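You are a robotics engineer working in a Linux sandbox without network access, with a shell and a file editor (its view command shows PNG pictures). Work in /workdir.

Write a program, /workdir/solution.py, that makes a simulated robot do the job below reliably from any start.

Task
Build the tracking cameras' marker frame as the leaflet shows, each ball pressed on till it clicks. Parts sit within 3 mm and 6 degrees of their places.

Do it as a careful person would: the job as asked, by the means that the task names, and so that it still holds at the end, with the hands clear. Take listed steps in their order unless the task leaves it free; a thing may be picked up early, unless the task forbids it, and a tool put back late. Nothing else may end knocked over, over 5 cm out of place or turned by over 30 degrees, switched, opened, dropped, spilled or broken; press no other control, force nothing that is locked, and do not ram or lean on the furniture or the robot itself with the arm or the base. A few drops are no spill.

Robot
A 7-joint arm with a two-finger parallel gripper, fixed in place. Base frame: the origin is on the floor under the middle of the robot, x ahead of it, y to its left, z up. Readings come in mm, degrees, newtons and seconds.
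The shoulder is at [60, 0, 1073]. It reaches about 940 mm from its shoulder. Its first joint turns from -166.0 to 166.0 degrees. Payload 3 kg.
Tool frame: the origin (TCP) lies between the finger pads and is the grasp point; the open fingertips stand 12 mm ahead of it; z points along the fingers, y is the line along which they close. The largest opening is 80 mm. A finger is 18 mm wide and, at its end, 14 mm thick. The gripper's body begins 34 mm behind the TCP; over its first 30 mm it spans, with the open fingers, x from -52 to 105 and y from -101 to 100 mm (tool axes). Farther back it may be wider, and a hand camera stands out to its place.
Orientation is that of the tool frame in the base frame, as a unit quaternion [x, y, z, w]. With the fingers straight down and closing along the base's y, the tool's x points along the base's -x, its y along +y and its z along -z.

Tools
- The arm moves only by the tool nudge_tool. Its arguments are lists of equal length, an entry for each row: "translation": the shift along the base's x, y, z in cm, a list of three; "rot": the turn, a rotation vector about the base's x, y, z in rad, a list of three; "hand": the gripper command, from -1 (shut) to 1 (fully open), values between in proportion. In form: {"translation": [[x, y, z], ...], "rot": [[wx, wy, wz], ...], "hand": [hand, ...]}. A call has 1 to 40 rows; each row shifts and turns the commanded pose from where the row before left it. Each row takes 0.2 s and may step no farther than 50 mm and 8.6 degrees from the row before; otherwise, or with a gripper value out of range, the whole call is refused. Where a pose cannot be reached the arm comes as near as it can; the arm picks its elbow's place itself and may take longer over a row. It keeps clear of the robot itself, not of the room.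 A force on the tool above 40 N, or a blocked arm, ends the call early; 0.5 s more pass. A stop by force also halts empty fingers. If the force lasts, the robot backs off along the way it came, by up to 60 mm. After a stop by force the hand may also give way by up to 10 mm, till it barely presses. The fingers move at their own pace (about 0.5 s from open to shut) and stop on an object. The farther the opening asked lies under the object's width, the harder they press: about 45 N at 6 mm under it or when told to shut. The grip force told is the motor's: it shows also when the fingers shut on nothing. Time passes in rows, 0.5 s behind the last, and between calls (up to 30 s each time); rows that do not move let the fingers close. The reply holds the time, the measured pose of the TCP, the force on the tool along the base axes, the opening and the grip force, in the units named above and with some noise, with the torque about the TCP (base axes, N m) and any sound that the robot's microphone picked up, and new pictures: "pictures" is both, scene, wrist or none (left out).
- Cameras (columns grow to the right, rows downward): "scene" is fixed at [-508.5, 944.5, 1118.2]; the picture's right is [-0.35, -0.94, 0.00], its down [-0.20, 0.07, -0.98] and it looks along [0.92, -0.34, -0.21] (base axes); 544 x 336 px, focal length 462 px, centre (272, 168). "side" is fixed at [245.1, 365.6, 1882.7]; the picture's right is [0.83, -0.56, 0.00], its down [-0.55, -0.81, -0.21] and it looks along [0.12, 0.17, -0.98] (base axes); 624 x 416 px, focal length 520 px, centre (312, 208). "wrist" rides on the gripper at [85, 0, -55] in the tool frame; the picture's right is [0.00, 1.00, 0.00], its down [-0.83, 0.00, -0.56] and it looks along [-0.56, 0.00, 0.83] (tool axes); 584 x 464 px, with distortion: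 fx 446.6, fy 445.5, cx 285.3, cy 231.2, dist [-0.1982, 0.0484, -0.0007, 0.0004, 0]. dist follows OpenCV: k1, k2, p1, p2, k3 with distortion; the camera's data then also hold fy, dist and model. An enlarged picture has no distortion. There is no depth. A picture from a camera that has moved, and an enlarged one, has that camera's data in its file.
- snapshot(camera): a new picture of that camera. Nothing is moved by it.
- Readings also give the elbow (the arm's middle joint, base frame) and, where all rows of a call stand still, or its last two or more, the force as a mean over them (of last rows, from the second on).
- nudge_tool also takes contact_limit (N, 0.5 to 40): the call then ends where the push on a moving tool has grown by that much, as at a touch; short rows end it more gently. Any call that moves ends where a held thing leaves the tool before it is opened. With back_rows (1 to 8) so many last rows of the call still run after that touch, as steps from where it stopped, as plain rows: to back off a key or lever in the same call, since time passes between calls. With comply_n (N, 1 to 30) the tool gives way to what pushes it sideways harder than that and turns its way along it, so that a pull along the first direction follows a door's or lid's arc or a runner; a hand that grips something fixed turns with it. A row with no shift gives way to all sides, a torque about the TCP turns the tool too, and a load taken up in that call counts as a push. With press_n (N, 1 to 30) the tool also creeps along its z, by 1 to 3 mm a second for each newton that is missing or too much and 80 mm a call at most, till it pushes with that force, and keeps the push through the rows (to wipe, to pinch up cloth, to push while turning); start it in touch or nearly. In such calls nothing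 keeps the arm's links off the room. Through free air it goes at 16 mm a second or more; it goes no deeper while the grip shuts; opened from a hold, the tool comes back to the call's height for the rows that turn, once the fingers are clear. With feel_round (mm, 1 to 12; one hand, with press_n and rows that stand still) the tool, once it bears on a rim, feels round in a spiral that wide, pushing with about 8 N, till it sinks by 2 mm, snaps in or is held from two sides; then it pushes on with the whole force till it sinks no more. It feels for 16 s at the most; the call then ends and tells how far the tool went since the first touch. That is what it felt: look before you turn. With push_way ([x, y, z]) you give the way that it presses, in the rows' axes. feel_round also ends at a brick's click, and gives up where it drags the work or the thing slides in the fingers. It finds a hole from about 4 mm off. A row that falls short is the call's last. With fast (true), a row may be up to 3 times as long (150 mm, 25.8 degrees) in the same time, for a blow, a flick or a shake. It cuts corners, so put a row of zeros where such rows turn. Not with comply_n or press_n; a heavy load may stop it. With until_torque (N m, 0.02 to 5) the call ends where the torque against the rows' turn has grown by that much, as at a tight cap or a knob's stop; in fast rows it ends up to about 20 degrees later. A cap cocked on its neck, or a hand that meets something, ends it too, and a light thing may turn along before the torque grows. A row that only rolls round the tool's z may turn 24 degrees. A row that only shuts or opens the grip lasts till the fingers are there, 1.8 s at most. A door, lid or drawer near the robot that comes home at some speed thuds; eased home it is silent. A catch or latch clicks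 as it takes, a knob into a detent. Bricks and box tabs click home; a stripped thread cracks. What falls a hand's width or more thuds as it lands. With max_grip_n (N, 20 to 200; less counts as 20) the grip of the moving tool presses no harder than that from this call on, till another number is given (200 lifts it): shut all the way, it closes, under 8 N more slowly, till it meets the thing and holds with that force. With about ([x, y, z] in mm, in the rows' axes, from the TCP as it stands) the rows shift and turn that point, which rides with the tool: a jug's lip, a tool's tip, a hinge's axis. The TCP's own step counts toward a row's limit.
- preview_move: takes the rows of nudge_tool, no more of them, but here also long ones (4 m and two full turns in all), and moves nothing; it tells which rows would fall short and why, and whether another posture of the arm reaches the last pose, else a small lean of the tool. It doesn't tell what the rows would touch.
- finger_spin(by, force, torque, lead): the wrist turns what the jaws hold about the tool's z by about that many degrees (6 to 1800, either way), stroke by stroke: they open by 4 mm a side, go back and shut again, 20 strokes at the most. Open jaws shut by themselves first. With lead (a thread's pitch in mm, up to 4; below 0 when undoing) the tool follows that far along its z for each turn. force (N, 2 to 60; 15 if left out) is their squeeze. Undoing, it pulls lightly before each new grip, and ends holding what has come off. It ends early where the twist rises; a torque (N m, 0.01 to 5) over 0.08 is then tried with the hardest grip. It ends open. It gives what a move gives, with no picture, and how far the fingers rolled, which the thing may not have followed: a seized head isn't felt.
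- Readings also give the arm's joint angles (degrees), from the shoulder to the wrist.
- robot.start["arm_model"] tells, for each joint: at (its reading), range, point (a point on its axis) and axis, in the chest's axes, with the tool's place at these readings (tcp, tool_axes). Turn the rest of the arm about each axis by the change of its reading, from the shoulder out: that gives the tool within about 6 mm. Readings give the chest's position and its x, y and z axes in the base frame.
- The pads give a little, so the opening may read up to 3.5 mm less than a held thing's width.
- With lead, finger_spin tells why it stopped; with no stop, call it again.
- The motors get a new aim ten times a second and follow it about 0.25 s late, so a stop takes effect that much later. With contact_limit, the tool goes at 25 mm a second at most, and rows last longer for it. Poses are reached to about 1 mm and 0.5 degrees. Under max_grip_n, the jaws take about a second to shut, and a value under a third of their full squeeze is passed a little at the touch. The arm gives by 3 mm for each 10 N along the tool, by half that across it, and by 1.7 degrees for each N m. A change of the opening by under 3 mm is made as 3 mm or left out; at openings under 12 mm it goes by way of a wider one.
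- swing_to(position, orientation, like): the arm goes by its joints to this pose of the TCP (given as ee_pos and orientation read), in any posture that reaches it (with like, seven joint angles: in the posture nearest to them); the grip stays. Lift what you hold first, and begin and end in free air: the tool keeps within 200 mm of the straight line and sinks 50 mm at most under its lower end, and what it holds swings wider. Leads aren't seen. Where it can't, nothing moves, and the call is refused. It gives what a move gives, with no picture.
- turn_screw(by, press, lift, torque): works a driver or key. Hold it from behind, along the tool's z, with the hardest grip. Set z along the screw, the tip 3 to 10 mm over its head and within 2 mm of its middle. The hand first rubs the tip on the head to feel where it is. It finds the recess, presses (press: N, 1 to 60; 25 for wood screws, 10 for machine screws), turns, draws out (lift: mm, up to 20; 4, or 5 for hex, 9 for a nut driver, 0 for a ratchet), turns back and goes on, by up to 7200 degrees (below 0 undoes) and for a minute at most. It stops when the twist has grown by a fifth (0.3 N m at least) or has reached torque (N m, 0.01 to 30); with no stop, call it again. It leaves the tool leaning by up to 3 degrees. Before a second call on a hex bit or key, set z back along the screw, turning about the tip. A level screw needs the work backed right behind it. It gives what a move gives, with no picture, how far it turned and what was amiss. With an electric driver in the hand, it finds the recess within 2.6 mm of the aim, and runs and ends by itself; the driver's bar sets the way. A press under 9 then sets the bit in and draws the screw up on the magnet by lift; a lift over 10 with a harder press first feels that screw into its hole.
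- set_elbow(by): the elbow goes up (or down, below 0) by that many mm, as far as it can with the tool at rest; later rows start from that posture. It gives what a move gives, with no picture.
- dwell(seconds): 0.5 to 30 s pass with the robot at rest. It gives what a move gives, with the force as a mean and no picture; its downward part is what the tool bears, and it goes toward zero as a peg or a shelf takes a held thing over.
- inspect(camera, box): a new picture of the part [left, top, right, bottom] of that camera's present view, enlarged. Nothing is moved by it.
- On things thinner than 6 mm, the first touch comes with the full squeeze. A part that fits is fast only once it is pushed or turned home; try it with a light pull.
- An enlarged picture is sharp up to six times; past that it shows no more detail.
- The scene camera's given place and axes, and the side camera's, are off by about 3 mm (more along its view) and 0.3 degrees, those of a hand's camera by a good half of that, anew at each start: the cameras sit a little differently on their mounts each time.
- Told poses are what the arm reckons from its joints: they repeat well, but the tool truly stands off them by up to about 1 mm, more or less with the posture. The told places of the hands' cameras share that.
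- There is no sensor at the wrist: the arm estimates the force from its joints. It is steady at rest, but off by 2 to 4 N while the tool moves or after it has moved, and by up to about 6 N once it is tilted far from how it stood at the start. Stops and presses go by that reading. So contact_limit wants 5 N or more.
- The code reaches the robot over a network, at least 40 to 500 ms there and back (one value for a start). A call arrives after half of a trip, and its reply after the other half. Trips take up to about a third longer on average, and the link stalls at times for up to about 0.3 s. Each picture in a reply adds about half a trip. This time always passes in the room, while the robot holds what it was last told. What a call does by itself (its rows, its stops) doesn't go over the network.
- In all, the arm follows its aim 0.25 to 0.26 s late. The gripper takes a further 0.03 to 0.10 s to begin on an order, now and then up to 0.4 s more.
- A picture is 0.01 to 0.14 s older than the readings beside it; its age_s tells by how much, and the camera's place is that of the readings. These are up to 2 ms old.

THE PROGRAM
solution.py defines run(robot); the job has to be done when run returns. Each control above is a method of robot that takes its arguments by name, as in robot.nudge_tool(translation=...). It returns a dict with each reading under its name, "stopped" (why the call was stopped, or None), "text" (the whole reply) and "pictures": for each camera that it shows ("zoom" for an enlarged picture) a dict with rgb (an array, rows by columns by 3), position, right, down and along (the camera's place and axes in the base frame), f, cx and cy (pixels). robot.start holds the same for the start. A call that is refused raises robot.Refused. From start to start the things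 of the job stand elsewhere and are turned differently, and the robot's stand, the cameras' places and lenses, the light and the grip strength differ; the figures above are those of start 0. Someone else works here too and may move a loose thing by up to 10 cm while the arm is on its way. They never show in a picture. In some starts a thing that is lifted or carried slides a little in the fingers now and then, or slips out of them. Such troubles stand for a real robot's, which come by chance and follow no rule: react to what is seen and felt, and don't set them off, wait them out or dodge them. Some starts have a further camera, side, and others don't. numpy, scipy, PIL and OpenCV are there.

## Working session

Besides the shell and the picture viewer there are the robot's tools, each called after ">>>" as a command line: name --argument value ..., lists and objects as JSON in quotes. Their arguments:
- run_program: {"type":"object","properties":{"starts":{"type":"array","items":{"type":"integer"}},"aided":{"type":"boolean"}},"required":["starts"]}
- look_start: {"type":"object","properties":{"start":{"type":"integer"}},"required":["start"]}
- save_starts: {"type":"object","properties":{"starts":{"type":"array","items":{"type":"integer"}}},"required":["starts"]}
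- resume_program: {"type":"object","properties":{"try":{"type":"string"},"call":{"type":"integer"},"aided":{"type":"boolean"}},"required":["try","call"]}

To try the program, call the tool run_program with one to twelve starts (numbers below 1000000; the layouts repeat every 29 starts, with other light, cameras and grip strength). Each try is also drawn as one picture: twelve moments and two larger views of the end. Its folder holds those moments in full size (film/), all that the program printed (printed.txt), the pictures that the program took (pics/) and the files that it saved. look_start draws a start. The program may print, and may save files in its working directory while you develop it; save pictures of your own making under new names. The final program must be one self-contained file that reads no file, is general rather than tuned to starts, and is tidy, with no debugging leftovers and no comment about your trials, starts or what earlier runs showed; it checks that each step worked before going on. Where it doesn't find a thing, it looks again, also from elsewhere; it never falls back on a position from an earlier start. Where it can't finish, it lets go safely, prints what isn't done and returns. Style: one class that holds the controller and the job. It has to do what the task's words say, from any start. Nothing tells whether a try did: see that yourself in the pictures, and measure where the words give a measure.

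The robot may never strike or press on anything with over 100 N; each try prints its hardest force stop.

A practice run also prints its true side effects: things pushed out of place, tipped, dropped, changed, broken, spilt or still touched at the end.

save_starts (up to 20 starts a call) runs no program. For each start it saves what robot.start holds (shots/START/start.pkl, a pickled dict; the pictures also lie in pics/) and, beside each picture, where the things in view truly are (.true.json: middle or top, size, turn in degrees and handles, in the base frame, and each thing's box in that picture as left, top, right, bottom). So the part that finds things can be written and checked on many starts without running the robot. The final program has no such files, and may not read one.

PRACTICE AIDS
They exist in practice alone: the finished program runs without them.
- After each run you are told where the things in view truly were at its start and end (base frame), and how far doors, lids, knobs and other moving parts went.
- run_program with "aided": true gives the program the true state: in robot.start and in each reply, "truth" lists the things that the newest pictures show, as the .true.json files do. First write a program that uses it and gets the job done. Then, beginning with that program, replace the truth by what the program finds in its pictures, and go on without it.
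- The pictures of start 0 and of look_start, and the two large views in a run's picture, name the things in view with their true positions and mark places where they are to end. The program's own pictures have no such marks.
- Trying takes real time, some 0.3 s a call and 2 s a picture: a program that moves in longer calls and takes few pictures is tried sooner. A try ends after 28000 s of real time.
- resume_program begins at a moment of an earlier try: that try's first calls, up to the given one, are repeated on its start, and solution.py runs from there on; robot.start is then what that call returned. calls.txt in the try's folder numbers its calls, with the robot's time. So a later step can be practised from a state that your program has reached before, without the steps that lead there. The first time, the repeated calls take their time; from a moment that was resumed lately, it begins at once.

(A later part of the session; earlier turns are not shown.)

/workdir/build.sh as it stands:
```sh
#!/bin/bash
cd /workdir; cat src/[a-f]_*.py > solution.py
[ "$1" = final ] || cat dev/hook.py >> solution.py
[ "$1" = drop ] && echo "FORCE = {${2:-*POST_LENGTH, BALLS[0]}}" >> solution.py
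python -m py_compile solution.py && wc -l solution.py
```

```bash
cd /workdir; cat src/a_head.py src/e_parts.py
```

```text
"""Builds the tracking cameras' marker frame as its leaflet shows.

Lengths are in mm, angles in degrees; poses are 4 x 4 matrices in the base frame.
A part's origin lies on its underside: in the middle, or for an arm at the tip of
its dovetail, with x running to its hole.
"""
from collections import namedtuple
from contextlib import suppress

import cv2
import numpy as np
from scipy.ndimage import maximum_filter1d
from scipy.spatial import ConvexHull
from scipy.spatial.transform import Rotation

UP = np.array([0.0, 0.0, 1.0])
FLAT = np.array([1.0, 1.0, 0.0])

Piece = namedtuple("Piece", "points planes tone")
View = namedtuple("View", "image valid camera focal centre")


def unit(v):
    return v / np.linalg.norm(v, axis=-1, keepdims=True)


def dot(a, b):
    return (a * b).sum(-1, keepdims=True)


def wrap(angle):
    return (angle + 180.0) % 360.0 - 180.0


def heading(angle):
    a = np.radians(angle)
    return np.stack([np.cos(a), np.sin(a), 0.0 * a], -1)


def make_pose(position=(0, 0, 0), turn=(0, 0, 0)):
    """A pose from a position and a rotation vector."""
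    pose = np.eye(4)
    pose[:3, :3] = cv2.Rodrigues(np.radians(np.array(turn, float)))[0]
    pose[:3, 3] = position
    return pose


def level(position, yaw=0.0):
    return make_pose(position, (0, 0, yaw))


def hand_pose(position, yaw, tilt=0.0):
    """Fingers down, the camera towards yaw and raised by tilt."""
    return level(position, yaw) @ make_pose(turn=(180, 0, 0)) @ make_pose(turn=(0, tilt, 0))


def shifted(pose, shift):
    return make_pose(shift) @ pose


def place(pose, points):
    return np.asarray(points, float) @ pose[:3, :3].T + pose[:3, 3]


def yaw_of(pose):
    return np.degrees(np.arctan2(-pose[0, 1], pose[1, 1]))


def tilt_of(pose):
    return np.degrees(np.arccos(np.clip(pose[2, 2], -1, 1)))


def is_lying(pose):
    return tilt_of(pose) > 40


def turn_between(a, b):
    return Rotation.from_matrix(b[:3, :3] @ a[:3, :3].T).as_rotvec(degrees=True)


def lattice(*axes):
    return np.stack(np.meshgrid(*axes, indexing="ij"), -1).reshape(-1, len(axes)).astype(float)


def solid(points, tone=None):
    planes = np.unique(ConvexHull(points).equations.round(4), axis=0)
    return Piece(np.asarray(points, float), planes, tone)


def ring(radius, height, x=0.0, y=0.0):
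    return radius * heading(np.arange(0, 360, 7.5)) + [x, y, height]


def turned(profile, tone=None):
    return solid(np.vstack([ring(radius, height) for radius, height in profile]), tone)


def bar(sections, height, tone, bevel=0.3):
    """A bevelled bar along x, from its sections (x, half width) at both ends."""
    (x0, w0), (x1, w1) = sections
    return solid([(x, side * w, z)
                  for z, cut in ((0, bevel), (bevel, 0), (height - bevel, 0), (height, bevel))
                  for x, w in ((x0 + cut, w0 - cut), (x1 - cut, w1 - cut))
                  for side in (-1, 1)], tone)


def mark(radius, x, y, height, tone):
    return Piece(ring(radius, height, x, y), None, tone)


THICKNESS = 20.0
HOLDER_HEIGHT = 22.0
SPIGOT = 16.0
STUD = 6.0
BALL_CENTRE = 18.5
ARM_LENGTH = {"red arm": 166.0, "green arm": 126.0}
POST_LENGTH = {"blue post": 117.0, "green post": 87.0, "red post": 62.0}
BALLS = ("first ball", "second ball", "third ball")
HOLE_FROM_END = 14.0
# The tilt of a part that lies on its side. A ball may also rest with its collar in the air.
LYING = {**dict.fromkeys(POST_LENGTH, 90.0), **dict.fromkeys(BALLS, 79.0)}
BALL_TILTS = (79.0, 115.0, 150.0, 180.0)


def arm_model(name):
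    length, tone = ARM_LENGTH[name], name.split()[0]
    return [bar([(0, 12.0), (17, 6.7)], THICKNESS, tone), bar([(17, 13), (length, 13)], THICKNESS, tone),
            mark(6.4, length - HOLE_FROM_END, 0, THICKNESS, "hole in " + tone)]


def post_model(name):
    top = POST_LENGTH[name] - STUD
    return [turned([(8.4, SPIGOT - 0.3), (8.4, top - 1), (7.4, top)], name.split()[0]),
            turned([(6, 0), (6, SPIGOT)]), turned([(3, top), (3, top + STUD)])]


def ball_model():
    profile = [(12.5 * np.cos(a), BALL_CENTRE + 12.5 * np.sin(a)) for a in np.radians(np.arange(-85, 90, 10))]
    return [turned(profile, "grey"), turned([(7.2, 0), (7.2, 7.2)], "dark")]


MODELS = {
    "block": [bar([(-40, 40), (40, 40)], THICKNESS, "dark"), mark(6.4, 0, 0, THICKNESS, "hole"),
              mark(6, 28, -25, THICKNESS, "red"), mark(6, -25, 28, THICKNESS, "green")],
    "holder": [bar([(-80, 55), (80, 55)], HOLDER_HEIGHT, "wood"), mark(6.4, 55, 30, HOLDER_HEIGHT, "hole")],
    "leaflet": [solid(lattice((-210, 210), (0, 310), (-3, 0)))],
    **{name: arm_model(name) for name in ARM_LENGTH},
    **{name: post_model(name) for name in POST_LENGTH},
    **{name: ball_model() for name in BALLS},
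}

# Weights of R, G and B that come out higher on a piece than around it.
TONES = {"red": (0.95, -0.55, -0.55), "green": (-0.55, 0.95, -0.55), "blue": (-0.55, -0.55, 0.95),
         "wood": (1, 0, -1), "dark": (-0.25, -0.25, -0.25), "hole": (-0.33, -0.33, -0.33),
         "hole in red": (-0.7, 0, 0), "hole in green": (0, -0.7, 0)}

FINGER = np.vstack([lattice((-9.5, 9.5), (0, 14), (-9, 12)), lattice((-11, 11), (16, 27), (-34, -26))])

BOUNDS = {name: np.array([f(np.vstack([piece.points for piece in pieces]), 0) for f in (np.min, np.max)])
          for name, pieces in MODELS.items()}


def middle_of(name, pose):
    return place(pose, BOUNDS[name].mean(0))


def corners_of(name, pose):
    return place(pose, lattice(*BOUNDS[name].T))



Kind = namedtuple("Kind", "width opening depth sag firm loose slips")
Upset = namedtuple("Upset", "slack slips doubt")
Plan = namedtuple("Plan", "cost grip way")

# Each part with the one that carries it, in the leaflet's order.
BASES = {"red arm": "block", "green arm": "block",
         "blue post": "block", "green post": "green arm", "red post": "red arm",
         **dict(zip(BALLS, POST_LENGTH))}
SEATS = {"red arm": level((24.3, 0, 0)), "green arm": level((0, 24.3, 0), 90),
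         **{post: level((ARM_LENGTH.get(BASES[post], HOLE_FROM_END) - HOLE_FROM_END, 0, THICKNESS - SPIGOT))
            for post in POST_LENGTH},
         **{ball: level((0, 0, POST_LENGTH[BASES[ball]] - STUD)) for ball in BALLS}}
HOLDER_SLOTS = {"post": [(x, y, HOLDER_HEIGHT - SPIGOT) for x in (-55, 0, 55) for y in (-30, 30)],
                "ball": [(x, y, HOLDER_HEIGHT) for x in (-55, 0, 55) for y in (-30, 30)]}
HOLDER_SPOTS = [*lattice((-67, -27, 0, 27, 67), (-45, 45), [HOLDER_HEIGHT]), *lattice((-67, 67), [0], [HOLDER_HEIGHT])]

# sag: the room kept under a carried part, as it may slide down.
# firm and loose: how far a part may be off in the fingers, as taken and once it has moved in them.
# slips: the slides, rolls and pitches from which a part that has moved is sought.
KINDS = {
    "block": Kind(width=46, opening=62, depth=0, sag=0, firm=None, loose=None, slips=None),
    "arm": Kind(width=26, opening=44, depth=THICKNESS, sag=12, firm=(1, 1, 0, 0, 0, 1), loose=(1, 1, 3, 0.5, 5, 1),
                slips=lattice(range(0, 13, 3), [0], (-8, 0, 8))),
    "post": Kind(width=17, opening=32, depth=SPIGOT, sag=21, firm=(1, 1, 0, 0.3, 0.1, 0),
                 loose=(0.3, 1, 3, 0.3, 0.1, 0), slips=lattice(range(0, 31, 3), [0], [0])),
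    "ball": Kind(width=23, opening=40, depth=STUD, sag=0, firm=(1, 0.6, 0, 2, 0.1, 0), loose=(0.7, 0.4, 2, 6, 4, 0),
                 slips=[(slide, 4.6 * side * slide, pitch)
                        for slide, side, pitch in lattice((1, 3, 5), (-1, 0, 1), (-9, 0, 9))]),
}
# The same for a part that has got to the edge of the pads; doubt: how many times better it must match.
UPSETS = {
    "post": Upset(slack=(2, 1, 4, 1, 5, 0), slips=lattice(range(14, 36, 5), [0], range(-24, 25, 12)), doubt=1.15),
    "ball": Upset(slack=(3, 0.5, 3, 6, 8, 0), slips=lattice((-3, 0, 4), (-8, 0, 8), (-30, -12, 0)), doubt=1.8),
}
MARGINS = {"leaflet": 14.0, "red post": 7.0}
BLOCKED = 6.0
CLEARANCE = 26.0
HOVER = 80.0
MOST_SKEW = 1.8

# Where a part is tried till it goes in: twice at the aim, then on a honeycomb round it, from the middle outwards.
HONEYCOMB = lattice(range(-4, 5), range(-3, 4)) @ [[0.7, 0], [0.35, 0.6]]
OFFSETS = [(0, 0), *sorted(HONEYCOMB, key=lambda offset: np.hypot(offset[0], 1.3 * offset[1]))[:29]]


def kind_of(name):
    return name.split()[-1]


def is_round(name):
    return kind_of(name) in ("post", "ball")


def lying_tilts(name):
    return BALL_TILTS if name in BALLS else [LYING[name]] if name in LYING else []


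def play_of(name, pose):
    """How far a part's turn on the table is sought beside the expected one."""
    return 0 if is_round(name) and not 40 < tilt_of(pose) < 170 else 20 if name in BALLS else 4


def opening_for(name, pose):
    """How wide the fingers open for a part: wider for a ball on its side, which may still be rolling."""
    return KINDS[kind_of(name)].opening + 12 * (name in BALLS and is_lying(pose))


def footprint(name):
    return CLOUDS[name][CLOUDS[name][:, 2] == 0][::2]


def place_all(poses, points):
    return points @ np.swapaxes(poses[..., :3, :3], -1, -2) + poses[..., None, :3, 3]


def levels(rows, height):
    """Level poses from rows of x, y and yaw."""
    poses = np.tile(level((0, 0, height)), (len(rows), 1, 1))
    poses[:, :2, 3], poses[:, :3, 0], poses[:, :3, 1] = rows[:, :2], heading(rows[:, 2]), heading(rows[:, 2] + 90)
    return poses


def slide_way(start, goal, count):
    first = np.array([*start[:2, 3], yaw_of(start)])
    change = np.array([*(goal - start)[:2, 3], wrap(yaw_of(goal) - first[2])])
    return levels(np.linspace(first, first + change, count), start[2, 3])


def spun(name, pose):
    """The poses of a part that cannot be told from the given one."""
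    return pose @ levels(lattice([0], [0], np.arange(0, 360, 360 if play_of(name, pose) else 15)), 0)


def grips_of(name, pose=np.eye(4), anyhow=False):
    """The tool's poses on a part, and their costs. Unless anyhow, they suit fitting it or standing it up."""
    if name == "block":
        options = [(hand_pose(36 * heading(45) + 15 * UP, yaw, tilt), tilt / 30)
                   for yaw in (45, 225) for tilt in (0, 18)]
    elif name in ARM_LENGTH:
        stations = np.linspace(32, ARM_LENGTH[name] - 16, 6) if anyhow else (42, 54, 66)
        options = [(hand_pose((x, 0, 16), yaw, tilt), abs(x - 60) / 60 + abs(tilt - 10) / 40)
                   for x in stations for yaw in (180, 0)[:1 + anyhow] for tilt in (-10, 0, 10, 22)]
    elif is_lying(pose):
        rest, top = resting(name, 0, tilt_of(pose) if name in BALLS else LYING[name]), BOUNDS[name][1, 2]
        stations = [BALL_CENTRE] if name in BALLS else np.linspace(top - 16, 24 if anyhow else top * 0.65, 4)
        asides = (-5, 0, 5) if name in BALLS and anyhow else [0]
        yaws = range(0, 360, 10 if name in BALLS else 180) if anyhow else [0]
        tilts, easiest = ((-22, -5, 10, 27, 42), 10) if anyhow else ((-27, -21, -14, -6, 2), -21)
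        upright = np.linalg.inv(rest)
        options = [(upright @ hand_pose(place(rest, z * UP) * FLAT + aside * heading(yaw) + 17 * UP, yaw, tilt),
                    (stations[0] - z) / 150 + abs(aside) / 8 + abs(heading(yaw)[1]) + abs(tilt - easiest) / 30)
                   for z, aside, yaw, tilt in lattice(stations, asides, yaws, tilts)]
    else:
        heights = POST_LENGTH[name] - np.array([28, 20]) if name in POST_LENGTH else [BALL_CENTRE]
        options = [(hand_pose((0, 0, z), 0, tilt), (z - heights[0]) / 8 + abs(tilt - 10) / 25)
                   for z in heights for tilt in (0, 10, 20, 30, 45)[:4 + (anyhow and name in POST_LENGTH)]]
    return tuple(map(np.array, zip(*options)))


def presses_of(name, pose, bearing):
    """The poses of the shut fingers on the back of a flat part or of a lying post, in its frame, and their costs."""
    length = np.ptp(BOUNDS[name], axis=0).max()
    if not is_round(name):
        options = [((BOUNDS[name][0, 0] + share * length, 0, THICKNESS), bearing + turn, tilt,
                    3 * abs(share - 0.5) + 1.5 * (tilt > 35))
                   for share, turn, tilt in lattice((0.25, 0.5, 0.75), (-25, -5, 15), (20, 35, 45))]
    else:
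        choices = lattice((0.35, 0.55, 0.75), (-5, 0, 5), range(0, 360, 30), (0, 18, 38))
        options = [((-8.4, aside, share * length), yaw_of(pose) + turn, tilt, 3 * abs(share - 0.55) + abs(aside) / 5)
                   for share, aside, turn, tilt in choices if tilt == 0 or abs(heading(turn)[0]) > 0.8]
    tools = [hand_pose(place(pose, spot), yaw, tilt) @ make_pose((8, 0, -11) if tilt else (0, 0, -12))
             for spot, yaw, tilt, _ in options]
    return np.linalg.inv(pose) @ tools, np.array([option[-1] for option in options])


def clouds_of(parts, *left_out):
    return {name: place(pose, CLOUDS[name]) for name, pose in parts.items() if name not in left_out}


def completed(parts):
    """The block and any other given parts, with the rest as they stand once they are fitted."""
    parts = dict(parts)
    for name, base in BASES.items():
        parts.setdefault(name, parts[base] @ SEATS[name])
    return parts


def frame_before(name, block):
    """Points that the frame takes up by the time that a part's turn comes."""
    later = list(BASES)[list(BASES).index(name):]
    return np.vstack([*clouds_of(completed({"block": block}), *later).values()])


def swept(frames, boxes):
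    """Points that fill the boxes in all of the frames."""
    points = np.vstack([lattice(*(np.linspace(a, b, int((b - a) / 15) + 2) for a, b in box.T)) for box in boxes])
    return np.unique(np.rint(np.vstack([place(frame, points) for frame in frames]) / 12), axis=0) * 12
```

```bash
cd /workdir; cat runs/044_start183/printed.txt | tail -50; cat dev/resume.py; cat dev/t180.py; cat dev/hook.py
```

```text
Setback: the first ball has left the fingers.
Setback: the first ball cannot be reached.
Setback: the first ball cannot be reached.
Setback: the third ball is not where it was.
Setback: the third ball cannot be made out.
Setback: the third ball cannot be made out.
Setback: the third ball cannot be made out.
Setback: the third ball cannot be made out.
Setback: the third ball cannot be reached.
Setback: the third ball cannot be reached.
Setback: the third ball cannot be reached.
Setback: the third ball cannot be reached.
Setback: the third ball cannot be reached.
Setback: the third ball cannot be reached.
Setback: the third ball cannot be reached.
Setback: the third ball cannot be reached.
Not fitted: third ball.
cpu 322
"""usage: resume.py TRY PIC [lost]: solution.py goes on from the state logged at picture PIC"""
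import sys,pickle,base64,subprocess,zlib
r,k=sys.argv[1],int(sys.argv[2]);D=pickle.load(open(f'/workdir/runs/{r}/log.pkl','rb'));e=D['log'][k-1];W=D['worlds']
st=dict(start=W[0][3],parts=e['parts'],built=e['built'],mount=e['mount'],white=e['white'],table=e['table'],ground=W[min(int(sys.argv[4]) if len(sys.argv)>4 else 1,len(W)-1)][2],lost=sys.argv[3] if len(sys.argv)>3 else None)
subprocess.run(['/workdir/build.sh'])
open('/workdir/solution.py','a').write(f'''
import base64, zlib
_ST = _pk.loads(zlib.decompress(base64.b64decode({base64.b64encode(zlib.compress(pickle.dumps(st)))!r})))
_init = FrameBuilder.__init__
def _init2(self, robot):
    class R: start = _ST['start']
    _init(self, R); self.robot = robot
    self.read(robot.dwell(seconds=0.5)); self.aim = self.tool; self.opening = 79
    self.parts, self.built, self.mount, self.white, self.table = (_ST[k] for k in ('parts', 'built', 'mount', 'white', 'table'))
    self.ground = Chart(*_ST['ground']); self.calibrated = True; self.sited = bool(self.built); self.snapped = set(self.built)
    if _ST['lost']: self.astray.add(_ST['lost']); self.parts.pop(_ST['lost'], None)
FrameBuilder.__init__ = _init2
''')
import sys, glob, pickle, numpy as np
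src = ''.join(open(f).read() for f in sorted(glob.glob('/workdir/src/[a-f]_*.py')))
exec(src)
np.set_printoptions(precision=1, suppress=True, linewidth=200)
D = pickle.load(open('/workdir/runs/043_start180/log.pkl', 'rb')); W = D['worlds']
def load(k):
    class R: start = W[0][3]
    b = FrameBuilder(R); b.table, b.parts, b.ground = W[k][0], dict(W[k][1]), Chart(*W[k][2]); return b
if __name__ == '__main__':
  for k in (1, 2, 4, 5, 6, 8):
    b = load(k); print('world', k, {n: (b.parts[n][:2, 3], round(yaw_of(b.parts[n]))) for n in ('block', *ARM_LENGTH)})
    parts = dict(b.parts)
    for name, base in BASES.items():
        clouds = clouds_of(parts, name); grips = grips_of(name)[0]
        take = b.efforts(name, spun(name, parts[name]), grips, clouds).min(0); put = b.efforts(name, spun(name, parts[base] @ SEATS[name]), grips, clouds).min(0)
        if name in ARM_LENGTH: print('  ', name, 'take', take, '\n          put', put)
        else: print('  ', name, round(b.plan_fitting(name, parts).cost, 1), end='')
        parts[name] = parts[base] @ SEATS[name]
    print()


import pickle as _pk, time as _tm, traceback as _tb
np.set_printoptions(precision=2, suppress=True, linewidth=200)
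_LOG = []
FORCE = set()
def _rv(P): return Rotation.from_matrix(P[:3, :3]).as_rotvec(degrees=True)
def _hook(name, before=None, after=None):
    inner = getattr(FrameBuilder, name)
    def outer(self, *a, **k):
        t0 = _tm.process_time(); memo = before(self, *a, **k) if before else None
        r = inner(self, *a, **k)
        if after: after(self, r, memo, _tm.process_time() - t0, *a, **k)
        return r
    setattr(FrameBuilder, name, outer)
_OUT = open('trace.txt', 'w'); _print = print
def print(*a): _print(*a); _print(*a, file=_OUT, flush=True)
def _say(self, *a): _print(f"[{self.reply.get('time', 0):.0f} p{len(_LOG)}]", *a, file=_OUT, flush=True)
_fit = fit; _last = {}
def fit(*a, **k):
    r = _fit(*a, **k); _last['support'] = r[1]; _last['n'] = _last.get('n', 0) + 1; return r
_snap = FrameBuilder.snap
def _snap2(self):
    real = self.robot
    class R:
        def snapshot(_, **k):
            r = real.snapshot(**k); _last['truth'] = r.get('truth'); return r
    self.robot = R()
    try: r = _snap(self)
    finally: self.robot = real
    _LOG.append(dict(picture={k: v for k, v in r[0].items() if k != 'rgb'}, tool=r[1], width=r[2], parts=dict(self.parts), held=self.held, grip=self.grip, mount=self.mount, white=self.white, table=self.table, truth=_last['truth'], notes=[], built=set(self.built)))
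    return r
FrameBuilder.snap = _snap2
def _loc(self, r, memo, dt, name, view, **k):
    views = [view]
    e = np.linalg.inv(memo) @ self.parts[name]; _LOG[-1]['notes'].append(('locate', name, self.parts[name], len(views)))
    _say(self, '   loc', name, len(views), 'd', e[:3, 3], f"{yaw_of(e):.2f} sup {_last['support']:.2f} z {self.parts[name][2, 3] - self.table:.2f}")
_hook('locate', lambda s, n, v, **k: s.parts[n], _loc)
_hook('find_upset', None, lambda s, r, m, dt, *a: r is not None and _say(s, '   UPSET', s.held))
def _gr(self, r, memo, dt, view):
    e = np.linalg.inv(memo[0]) @ self.grip; _LOG[-1]['notes'].append(('grip', self.held, self.parts[self.held], 1))
    _say(self, '   grip', self.held, 'd', e[:3, 3], _rv(e), f"tcp", np.linalg.inv(self.grip)[:3, 3], 'LOOSE' * bool(abs(e[2, 3]) > 1))
_hook('measure_grip', lambda s, v: (s.grip, _last['n']), _gr)
def _st(self, r, memo, dt, goal):
    _last['steer'] = (np.linalg.inv(goal) @ self.tool @ self.grip)
_hook('trim', None, _st)
def _sk(self, r, memo, dt, distance, give, step=1.2):
    e = _last.pop('steer', None)
    _say(self, f'   sink {r:.1f}/{distance:.1f} lag {self.tool[2, 3] - self.aim[2, 3]:.1f}', 'F', self.reply['contact_force'], 'drift', (self.tool - memo)[:2, 3], *(() if e is None else ('from', e[:3, 3], _rv(e))))
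_hook('sink', lambda s, *a, **k: s.tool, _sk)
_hook('press_home', None, lambda s, r, m, dt, goal: _say(s, '   home', r, f'over {s.height_over(goal):.1f}', s.reply['contact_force'], s.reply.get('heard')))
def _pl(tag):
    def f(self, r, memo, dt, *a, **k):
        _say(self, tag, a[:1], a[2:], f'cost {r.cost:.1f} cpu {dt:.1f} grip', r.grip[:3, 3], f'tilt {np.degrees(np.arcsin(r.grip[2, 0])):.0f}', r.way[0][:2, 3], f'{yaw_of(r.way[0]):.0f} ->', r.way[-1][:2, 3], f'{yaw_of(r.way[-1]):.0f}')
    return f
_hook('plan_site', None, _pl('SITE')); _hook('plan_parking', None, _pl('PARK'))
_hook('approach', lambda s, n, p, o: _pl('TAKE')(s, p, 0, 0, n))
_hook('take', None, lambda s, r, m, dt, n, p: _say(s, '   width', s.width, 'F', s.reply['contact_force'], 'q', s.joints.round().astype(int)))
_hook('drag', lambda s, n, p: _say(s, 'DRAG', n))
_hook('set_down', None, lambda s, r, m, dt, spot: _say(s, 'SET', spot[:3, 3], is_lying(spot)))
def _iv(self, r, memo, dt, views):
    _say(self, f'SURVEY cpu {dt:.1f} table {self.table:.1f}', ' '.join(f"{n[0] + n.split()[-1][0]}{p[0, 3]:.0f},{p[1, 3]:.0f},{p[2, 3] - self.table:.0f}" for n, p in self.parts.items() if n not in self.built))
    _last.setdefault('worlds', []).append((self.table, dict(self.parts), tuple(self.ground), dict(self.robot.start, pictures={'wrist': {k: v for k, v in self.robot.start['pictures']['wrist'].items() if k != 'rgb'}})))
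_hook('interpret', None, _iv)
_hook('calibrate', None, lambda s, r, m, dt: _say(s, f"CALIB table {s.table:.2f} sup {_last['support']:.2f} mount", s.mount[:3, 3], _rv(s.mount)))
_hook('swing', None, lambda s, r, m, dt, t, j: (not r or np.abs(s.joints - j).max() > 15) and _say(s, '   swing', r, t[:3, 3], j.round(), s.joints.round()))
def _fc(self, r, memo, dt, corners, step):
    z = [(c @ self.grip)[2, 3] - self.table for c in corners] if self.held else [0]
    _say(self, '   rows', r, len(corners), f'z {np.median(z):.0f}/{max(z):.0f}', 'dq', (self.joints - postures(corners[-1], self.shoulder)[0][0]).round())
_hook('follow_corners', None, _fc)
def _tru(name): return sorted({(tuple(t['centre']), t['yaw'], t.get('tilt')) for t in _last['truth'] or () if t['name'] == ('marker ball' if name in BALLS else name)})
def _ex(self, r, memo, dt, name):
    p = self.parts[name]; _LOG[-1]['notes'].append(('examine', name, p, 3))
    _say(self, 'EXAM', name, middle_of(name, p), f'yaw {yaw_of(p):.0f} tilt {np.degrees(np.arccos(min(p[2, 2], 1))):.0f} cpu {dt:.0f} TRUE', min(_tru(name) or [((0, 0, 0),)], key=lambda t: np.linalg.norm(t[0] - p[:3, 3])))
_hook('examine', None, _ex)
_hook('measure_skews', None, lambda s, r, m, dt: _say(s, 'SKEW', {k: round(float(v), 2) for k, v in r.items()}, ' '.join(f"{n}: {middle_of(n, s.parts[n])[:2]} {yaw_of(s.parts[n]):.1f}" for n in ('block', *ARM_LENGTH)), f'cpu {dt:.1f}'))
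SKEW = {}
def _sq(self):
    for arm in list(SKEW):
        self.measure_skews(); keep = SEATS[arm]; SEATS[arm] = keep @ level((8, 0, 0), SKEW.pop(arm)) @ level((-8, 0, 0))
        _say(self, 'FORCED SKEW', arm); self.straighten(arm); SEATS[arm] = keep
_hook('square_up', _sq)
_rng = np.random.default_rng()
_follow = FrameBuilder.follow
def _follow2(self, way, **k):
    names = [f.name for f in _tb.extract_stack()]
    if self.held in FORCE and 'carry' in names and 'insert' in names and len(way) > 8:
        FORCE.discard(self.held); n = int(_rng.uniform(0.15, 0.95) * len(way)); way = way[:n + 2]
        legs = list(zip([self.aim, *way], way))
        self.read(self.robot.nudge_tool(translation=[((b - a)[:3, 3] / 10).tolist() for a, b in legs], rot=[np.radians(turn_between(a, b)).tolist() for a, b in legs], hand=[-1] * (len(legs) - 3) + [0.1] * 3, pictures='none'))
        self.opening = 50; self.set_opening(0.0); self.aim = self.tool; _say(self, 'FORCED'); self.check_hold()
    return _follow(self, way, **k)
FrameBuilder.follow = _follow2
_hook('follow', None, lambda s, r, m, dt, w, **k: (not r or s.reply.get('heard') not in (None, 'snap')) and _say(s, '   STOP', s.reply['stopped'], s.reply.get('heard'), s.reply['contact_force'], (s.tool - w[-1])[:3, 3], [l for l in s.reply['text'].split('\n') if 'reach' in l]))
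def _ch(self):
    if self.held and self.width < KINDS[kind_of(self.held)].width - 7:
        _say(self, 'DROP', self.held, 'at', (self.tool @ self.grip)[:3, 3], 'from', _last.get('took'), [l for l in self.reply['text'].split('\n') if l.split(':')[0] not in self.robot.start and 'joints allow' not in l], [f.name for f in _tb.extract_stack()[-7:-2] if f.name != 'outer'])
        _last['drop'] = self.held
_hook('check_hold', _ch)
_hook('lift', lambda s: _last.update(took=(s.tool[:3, 3].round(), s.reply['time'])))
def run(robot):
    try: FrameBuilder(robot).build()
    except Exception: print(_tb.format_exc())
    _pk.dump(dict(log=_LOG, worlds=_last.get('worlds')), open('log.pkl', 'wb'))
    print('cpu', round(_tm.process_time()))
FAIL = set()
def _fl(self, view):
    if self.held in FAIL:
        FAIL.discard(self.held); raise RuntimeError('forced failure')
_hook('measure_grip', _fl)
```

```bash
cd /workdir; ls runs/044_start183 runs/044_start186; cut -c1-200 runs/044_start186/trace.txt | sed -n 1,200p | tail -130
```

```text
runs/044_start183:
calls.txt
film
film.png
log.pkl
pics
printed.txt
solution.py
trace.txt

runs/044_start186:
calls.txt
film
film.png
log.pkl
pics
printed.txt
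solution.py
trace.txt
[505 p61]    grip green post d [-0.48  0.19 -0.  ] [0.01 0.   0.  ] tcp [-0.07 -0.32 59.05] 
[505 p61]    loc green arm 1 d [0.22 0.04 0.  ] -0.18 sup 0.98 z 0.00
[508 p62]    grip green post d [-0.01 -0.06 -0.  ] [-0.  0.  0.] tcp [-0.06 -0.26 59.05] 
[508 p62]    loc green arm 1 d [-0.02  0.03  0.  ] 0.06 sup 0.95 z 0.00
[512 p63]    grip green post d [ 0.08 -0.04 -0.  ] [-0. -0.  0.] tcp [-0.14 -0.23 59.05] 
[512 p63]    loc green arm 1 d [-0.1   0.03  0.  ] -0.04 sup 0.95 z 0.00
[527 p63]    sink 7.2/6.0 lag 0.4 F [-0.7, 1.6, 0.6] drift [ 0.1 -0.1] from [-0.09  0.    0.4 ] [-0.02  0.08 -0.14]
[532 p63]    sink 11.4/14.2 lag 3.0 F [-1.2, 0.2, 4.0] drift [0.1 0.1]
[532 p63]    home True over -0.2 [-1.2, 0.2, 4.0] None
[537 p64]    loc green post 1 d [0.71 0.66 0.  ] 0.00 sup 0.93 z 4.00
[537 p64] TAKE ('red post',) () cost 0.5 cpu 0.0 grip [ 0.  0. 34.] tilt 10 [480.31 612.42] 165 -> [590.22 316.24] 174
[542 p65]    loc red post 1 d [-0.02  3.43  0.  ] -0.00 sup 1.00 z 0.00
[549 p66]    loc red post 1 d [0.03 0.27 0.  ] -0.00 sup 1.00 z 0.00
[551 p66]    width 16.2 F [-1.3, 1.7, -0.6] q [54 56 -1 71 12 58 62]
[560 p66] DROP red post at [593.5  415.37 812.55] from (array([479., 609., 810.]), 551.2) ['stopped in row 25: the held thing left the tool; the commanded pose is now the measured one'] ['follow_corne
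Setback: the red post has left the fingers.
[583 p74] SURVEY cpu 11.6 table 775.9 ll377,856,0 hh712,378,0 bb479,454,0 rp520,435,8 fb708,315,22 sb684,364,22 tb661,414,22
[612 p77] EXAM red post [558.71 438.4  784.25] yaw -172 tilt 90 cpu 9 TRUE ((0, 0, 0),)
[612 p77] PARK ('red post',) () cost inf cpu 9.2 grip [-8.6  0.  46. ] tilt 63 [589.4  442.75] -172 -> [449.4  582.75] -172
[612 p77] PARK ('red post',) (90.0,) cost inf cpu 2.5 grip [-8.6  0.  46. ] tilt 68 [589.4  442.75] -172 -> [480.1  587.11] -172
[612 p77] DRAG red post
[612 p77] TAKE ('red post',) () cost 6.8 cpu 0.0 grip [-20.4   0.   34.1] tilt -30 [589.4  442.75] -172 -> [633.96 449.07] -172
[643 p78]    loc red post 1 d [ 0.   -0.12 -0.17] -0.00 sup 0.77 z 8.40
[655 p78]    sink 6.2/12.0 lag 2.0 F [-1.2, -0.7, 4.6] drift [0.2 0.3]
[676 p86] SURVEY cpu 8.5 table 775.9 ll375,856,0 hh712,378,0 bb480,454,0 rp559,440,8 fb709,315,22 sb684,364,22 tb660,414,22
[700 p89] EXAM red post [597.91 444.15 784.25] yaw -172 tilt 90 cpu 7 TRUE ((0, 0, 0),)
[700 p89] PARK ('red post',) () cost inf cpu 7.0 grip [-8.6  0.  46. ] tilt 63 [628.59 448.62] -172 -> [628.59 248.62] -172
[700 p89] PARK ('red post',) (90.0,) cost inf cpu 1.7 grip [-8.6  0.  46. ] tilt 68 [628.59 448.62] -172 -> [479.26 593.1 ] -172
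[700 p89] DRAG red post
[700 p89] TAKE ('red post',) () cost 8.9 cpu 0.0 grip [-20.4  -0.   34.1] tilt -30 [628.59 448.62] -172 -> [673.12 455.12] -172
[725 p90]    loc red post 1 d [ 0.    0.4  -0.77] -0.00 sup 0.80 z 8.40
[737 p90]    sink 6.2/12.0 lag 2.2 F [-1.9, 1.3, 5.2] drift [0.4 0.2]
[762 p98] SURVEY cpu 7.8 table 775.9 ll375,857,0 hh712,377,0 bb479,454,0 rp664,455,8 fb709,315,22 sb684,364,22 tb661,414,22
[783 p101] EXAM red post [632.19 448.5  784.25] yaw -171 tilt 90 cpu 5 TRUE ((0, 0, 0),)
[783 p101] PARK ('red post',) () cost inf cpu 5.9 grip [-8.6  0.  46. ] tilt 63 [662.84 453.18] -171 -> [642.84 253.18] -171
[783 p101] PARK ('red post',) (90.0,) cost inf cpu 1.6 grip [-8.6  0.  46. ] tilt 68 [662.84 453.18] -171 -> [473.48 577.85] -171
[783 p101] DRAG red post
[783 p101] TAKE ('red post',) () cost 7.1 cpu 0.0 grip [-20.4   0.   34.1] tilt -30 [662.84 453.18] -171 -> [618.35 446.39] -171
[806 p102]    loc red post 1 d [ 0.    1.05 -0.84] -0.00 sup 0.66 z 8.40
[818 p102]    sink 5.7/12.0 lag 2.1 F [-2.6, -0.2, 4.4] drift [ 0.1 -0.1]
[845 p110] SURVEY cpu 6.9 table 775.9 ll376,857,0 hh711,377,0 bb479,454,0 rp619,447,8 fb708,315,22 sb684,364,22 tb661,414,22
[868 p113] EXAM red post [587.82 440.95 784.25] yaw -171 tilt 90 cpu 6 TRUE ((0, 0, 0),)
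[868 p113] PARK ('red post',) () cost inf cpu 6.6 grip [-8.6  0.  46. ] tilt 63 [618.48 445.54] -171 -> [618.48 245.54] -171
[868 p113] PARK ('red post',) (90.0,) cost inf cpu 1.6 grip [-8.6  0.  46. ] tilt 68 [618.48 445.54] -171 -> [489.14 590.13] -171
[868 p113] DRAG red post
[868 p113] TAKE ('red post',) () cost 8.0 cpu 0.0 grip [-20.4   0.   34.1] tilt -30 [618.48 445.54] -171 -> [662.99 452.2 ] -171
[891 p114]    loc red post 1 d [ 0.    0.24 -0.57] -0.00 sup 0.81 z 8.40
[903 p114]    sink 6.1/12.0 lag 2.0 F [-0.8, -0.2, 7.3] drift [-0.3  0.3]
[906 p114]    STOP stopped in row 8: the force on the tool changed by as much as was asked; the commanded pose now lies on the row's line, as far along as the tool got None [-0.6, 0.3, 3.4] [-22.52  -
[926 p122] SURVEY cpu 6.0 table 775.9 ll376,858,0 hh712,377,0 bb479,454,0 rp639,450,8 fb708,315,22 sb684,364,22 tb663,413,22
[947 p125] EXAM red post [607.98 444.21 784.25] yaw -171 tilt 90 cpu 4 TRUE ((0, 0, 0),)
[947 p125] PARK ('red post',) () cost inf cpu 5.6 grip [-8.6  0.  46. ] tilt 63 [638.62 448.89] -171 -> [638.62 248.89] -171
[947 p125] PARK ('red post',) (90.0,) cost inf cpu 2.0 grip [-8.6  0.  46. ] tilt 68 [638.62 448.89] -171 -> [489.27 593.56] -171
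[947 p125] DRAG red post
[947 p125] TAKE ('red post',) () cost 12.8 cpu 0.0 grip [-20.4   0.   34.1] tilt -30 [638.62 448.89] -171 -> [594.14 442.1 ] -171
[970 p126]    loc red post 1 d [ 0.    0.48 -0.5 ] -0.00 sup 0.76 z 8.40
[982 p126]    sink 5.9/12.0 lag 2.0 F [-0.2, 2.3, 3.3] drift [-0.1 -0.3]
[1006 p134] SURVEY cpu 10.2 table 775.9 ll377,856,0 hh712,377,0 bb479,454,0 rp524,432,8 fb709,315,22 sb684,364,22 tb661,414,22
[1033 p137] EXAM red post [562.89 437.15 784.25] yaw -172 tilt 90 cpu 8 TRUE ((0, 0, 0),)
[1033 p137] PARK ('red post',) () cost inf cpu 9.9 grip [-8.6  0.  46. ] tilt 63 [593.56 441.63] -172 -> [633.56 241.63] -172
[1033 p137] PARK ('red post',) (90.0,) cost inf cpu 2.6 grip [-8.6  0.  46. ] tilt 68 [593.56 441.63] -172 -> [484.24 586.11] -172
[1033 p137] DRAG red post
[1033 p137] TAKE ('red post',) () cost 6.6 cpu 0.0 grip [-20.4  -0.   34.1] tilt -30 [593.56 441.63] -172 -> [638.09 448.13] -172
[1065 p138]    loc red post 1 d [ 0.   -0.02 -0.03] -0.00 sup 0.78 z 8.40
[1077 p138]    sink 6.0/12.0 lag 2.1 F [-1.4, -1.4, 5.1] drift [-0.1  0.5]
[1080 p138]    STOP stopped in row 10: the force on the tool changed by as much as was asked; the commanded pose now lies on the row's line, as far along as the tool got None [-1.4, 0.0, 4.5] [-16.14 
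[1102 p146] SURVEY cpu 9.3 table 775.9 ll376,857,0 hh712,377,0 bb479,454,0 rp546,437,8 fb708,315,22 sb684,364,22 tb661,413,22
[1128 p149] EXAM red post [585.76 441.57 783.41] yaw -172 tilt 88 cpu 8 TRUE ((0, 0, 0),)
[1128 p149] PARK ('red post',) () cost inf cpu 9.1 grip [-8.6  0.  46. ] tilt 63 [616.42 446.07] -172 -> [616.42 246.07] -172
[1128 p149] PARK ('red post',) (90.0,) cost inf cpu 2.7 grip [-8.6  0.  46. ] tilt 68 [616.42 446.07] -172 -> [487.1  590.56] -172
[1128 p149] DRAG red post
[1128 p149] TAKE ('red post',) () cost 7.6 cpu 0.0 grip [-20.4   -0.01  34.42] tilt -30 [616.42 446.07] -172 -> [660.95 452.59] -172
[1159 p150]    loc red post 1 d [-0.01 -0.51 -0.41] 0.01 sup 0.84 z 6.74
[1170 p150]    sink 5.3/12.0 lag 1.6 F [-1.7, -0.7, 4.3] drift [0.3 0.4]
[1172 p150]    STOP stopped in row 9: the force on the tool changed by as much as was asked; the commanded pose now lies on the row's line, as far along as the tool got None [-0.4, 1.1, 3.3] [-18.71  
[1192 p158] SURVEY cpu 6.8 table 775.9 ll376,857,0 hh712,377,0 bb478,454,0 rp636,452,8 fb708,314,22 sb684,364,22 tb663,414,22
[1215 p161] EXAM red post [604.69 444.44 784.32] yaw -172 tilt 93 cpu 9 TRUE ((0, 0, 0),)
[1215 p161] PARK ('red post',) () cost inf cpu 7.6 grip [-8.6  0.  46. ] tilt 63 [635.31 449.  ] -172 -> [635.31 249.  ] -172
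[1215 p161] PARK ('red post',) (90.0,) cost inf cpu 2.2 grip [-8.6  0.  46. ] tilt 68 [635.31 449.  ] -172 -> [485.97 593.57] -172
[1215 p161] DRAG red post
[1215 p161] TAKE ('red post',) () cost 10.1 cpu 0.0 grip [-20.38   0.02  33.44] tilt -30 [635.31 449.  ] -172 -> [679.82 455.64] -172
[1244 p162]    loc red post 1 d [ 0.01  0.9  -0.08] 0.08 sup 0.81 z 10.18
[1257 p162]    sink 5.5/12.0 lag 2.2 F [-3.2, -0.3, 6.0] drift [0.  0.3]
[1279 p170] SURVEY cpu 6.9 table 775.9 ll376,858,0 hh713,377,0 bb479,455,0 rp676,458,8 fb709,315,22 sb685,364,22 tb661,414,22
[1301 p173] EXAM red post [644.76 451.11 784.42] yaw -171 tilt 93 cpu 5 TRUE ((0, 0, 0),)
[1301 p173] PARK ('red post',) () cost inf cpu 6.6 grip [-8.6  0.  46. ] tilt 63 [675.33 455.93] -171 -> [635.33 255.93] -171
[1301 p173] PARK ('red post',) (90.0,) cost inf cpu 1.6 grip [-8.6  0.  46. ] tilt 68 [675.33 455.93] -171 -> [465.95 580.76] -171
[1301 p173] DRAG red post
[1301 p173] TAKE ('red post',) () cost 7.4 cpu 0.0 grip [-20.38   0.    33.39] tilt -30 [675.33 455.93] -171 -> [630.88 448.92] -171
[1324 p174]    loc red post 1 d [-0.01  2.82  0.1 ] 0.24 sup 0.80 z 10.41
[1336 p174]    sink 5.5/12.0 lag 2.3 F [-0.7, 0.7, 6.0] drift [0.6 0.7]
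[1359 p182] SURVEY cpu 8.9 table 775.9 ll377,854,0 hh712,377,0 bb479,454,0 rp632,450,8 fb709,314,22 sb684,364,22 tb661,413,22
[1383 p185] EXAM red post [600.37 443.62 784.25] yaw -171 tilt 90 cpu 7 TRUE ((0, 0, 0),)
[1383 p185] PARK ('red post',) () cost inf cpu 7.1 grip [-8.6  0.  46. ] tilt 63 [631.   448.37] -171 -> [631.   248.37] -171
[1383 p185] PARK ('red post',) (90.0,) cost inf cpu 1.8 grip [-8.6  0.  46. ] tilt 68 [631.   448.37] -171 -> [481.63 593.13] -171
[1383 p185] DRAG red post
[1383 p185] TAKE ('red post',) () cost 8.9 cpu 0.0 grip [-20.4   0.   34.1] tilt -30 [631.   448.37] -171 -> [675.47 455.28] -171
[1408 p186]    loc red post 1 d [ 0.    0.45 -0.6 ] -0.00 sup 0.77 z 8.40
[1420 p186]    sink 5.9/12.0 lag 2.1 F [-1.6, -0.6, 4.4] drift [-0.2  0.5]
[1444 p194] SURVEY cpu 6.7 table 775.9 ll376,857,0 hh712,378,0 bb479,454,0 rp664,455,8 fb708,315,22 sb684,364,22 tb660,415,22
[1465 p197] EXAM red post [632.36 448.69 784.25] yaw -171 tilt 90 cpu 4 TRUE ((0, 0, 0),)
[1465 p197] PARK ('red post',) () cost inf cpu 5.6 grip [-8.6  0.  46. ] tilt 63 [662.97 453.54] -171 -> [642.97 253.54] -171
[1465 p197] PARK ('red post',) (90.0,) cost inf cpu 1.6 grip [-8.6  0.  46. ] tilt 68 [662.97 453.54] -171 -> [473.59 578.39] -171
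[1465 p197] DRAG red post
[1465 p197] TAKE ('red post',) () cost 7.1 cpu 0.0 grip [-20.4   0.   34.1] tilt -30 [662.97 453.54] -171 -> [618.53 446.49] -171
[1486 p198]    loc red post 1 d [ 0.    0.8  -0.73] -0.00 sup 0.71 z 8.40
[1498 p198]    sink 5.6/12.0 lag 2.1 F [-0.4, 1.2, 5.0] drift [ 0.6 -0.1]
[1522 p206] SURVEY cpu 6.4 table 775.9 ll377,856,0 hh713,377,0 bb479,454,0 rp621,448,8 fb710,315,22 sb685,364,22 tb661,414,22
[1544 p209] EXAM red post [589.01 441.18 784.25] yaw -171 tilt 90 cpu 5 TRUE ((0, 0, 0),)
[1544 p209] PARK ('red post',) () cost inf cpu 5.4 grip [-8.6  0.  46. ] tilt 63 [619.63 446.04] -171 -> [619.63 246.04] -171
[1544 p209] PARK ('red post',) (90.0,) cost inf cpu 1.5 grip [-8.6  0.  46. ] tilt 68 [619.63 446.04] -171 -> [490.24 590.9 ] -171
[1544 p209] DRAG red post
[1544 p209] TAKE ('red post',) () cost 7.9 cpu 0.0 grip [-20.4  -0.   34.1] tilt -30 [619.63 446.04] -171 -> [664.07 453.09] -171
[1565 p210]    loc red post 1 d [ 0.    0.23 -0.7 ] -0.00 sup 0.81 z 8.40
[1576 p210]    sink 6.0/12.0 lag 2.1 F [-1.0, -0.2, 4.7] drift [-0.2  0.1]
[1600 p218] SURVEY cpu 5.2 table 775.9 ll376,855,0 hh712,378,0 bb479,454,0 rp658,455,8 fb709,315,22 sb684,364,22 tb660,414,22
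[1619 p221] EXAM red post [626.54 448.37 784.25] yaw -170 tilt 90 cpu 4 TRUE ((0, 0, 0),)
[1619 p221] PARK ('red post',) () cost inf cpu 5.0 grip [-8.6  0.  46. ] tilt 63 [657.1  453.55] -170 -> [637.1  253.55] -170
[1619 p221] PARK ('red post',) (90.0,) cost inf cpu 1.4 grip [-8.6  0.  46. ] tilt 68 [657.1  453.55] -170 -> [467.66 598.73] -170
[1619 p221] DRAG red post
[1619 p221] TAKE ('red post',) () cost 2.2 cpu 0.0 grip [-20.4   0.   34.1] tilt -30 [657.1  453.55] -170 -> [612.73 446.03] -170
[1639 p222]    loc red post 1 d [ 0.    0.69 -0.56] -0.00 sup 0.72 z 8.40
[1651 p222]    sink 6.1/12.0 lag 2.2 F [-0.5, 0.6, 5.1] drift [0.2 0.2]
[1676 p230] SURVEY cpu 5.1 table 775.9 ll376,859,0 hh711,377,0 bb479,454,0 rp613,447,8 fb708,315,22 sb684,364,22 tb662,413,22
[1697 p233] EXAM red post [582.35 441.13 784.25] yaw -171 tilt 90 cpu 4 TRUE ((0, 0, 0),)
[1697 p233] PARK ('red post',) () cost inf cpu 5.5 grip [-8.6  0.  46. ] tilt 63 [612.94 446.17] -171 -> [612.94 246.17] -171
[1697 p233] PARK ('red post',) (90.0,) cost inf cpu 1.5 grip [-8.6  0.  46. ] tilt 68 [612.94 446.17] -171 -> [483.53 591.21] -171
[1697 p233] DRAG red post
[1697 p233] TAKE ('red post',) () cost 6.9 cpu 0.0 grip [-20.4   0.   34.1] tilt -30 [612.94 446.17] -171 -> [657.34 453.48] -171
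[1718 p234]    loc red post 1 d [ 0.    0.27 -0.21] -0.00 sup 0.85 z 8.40
```

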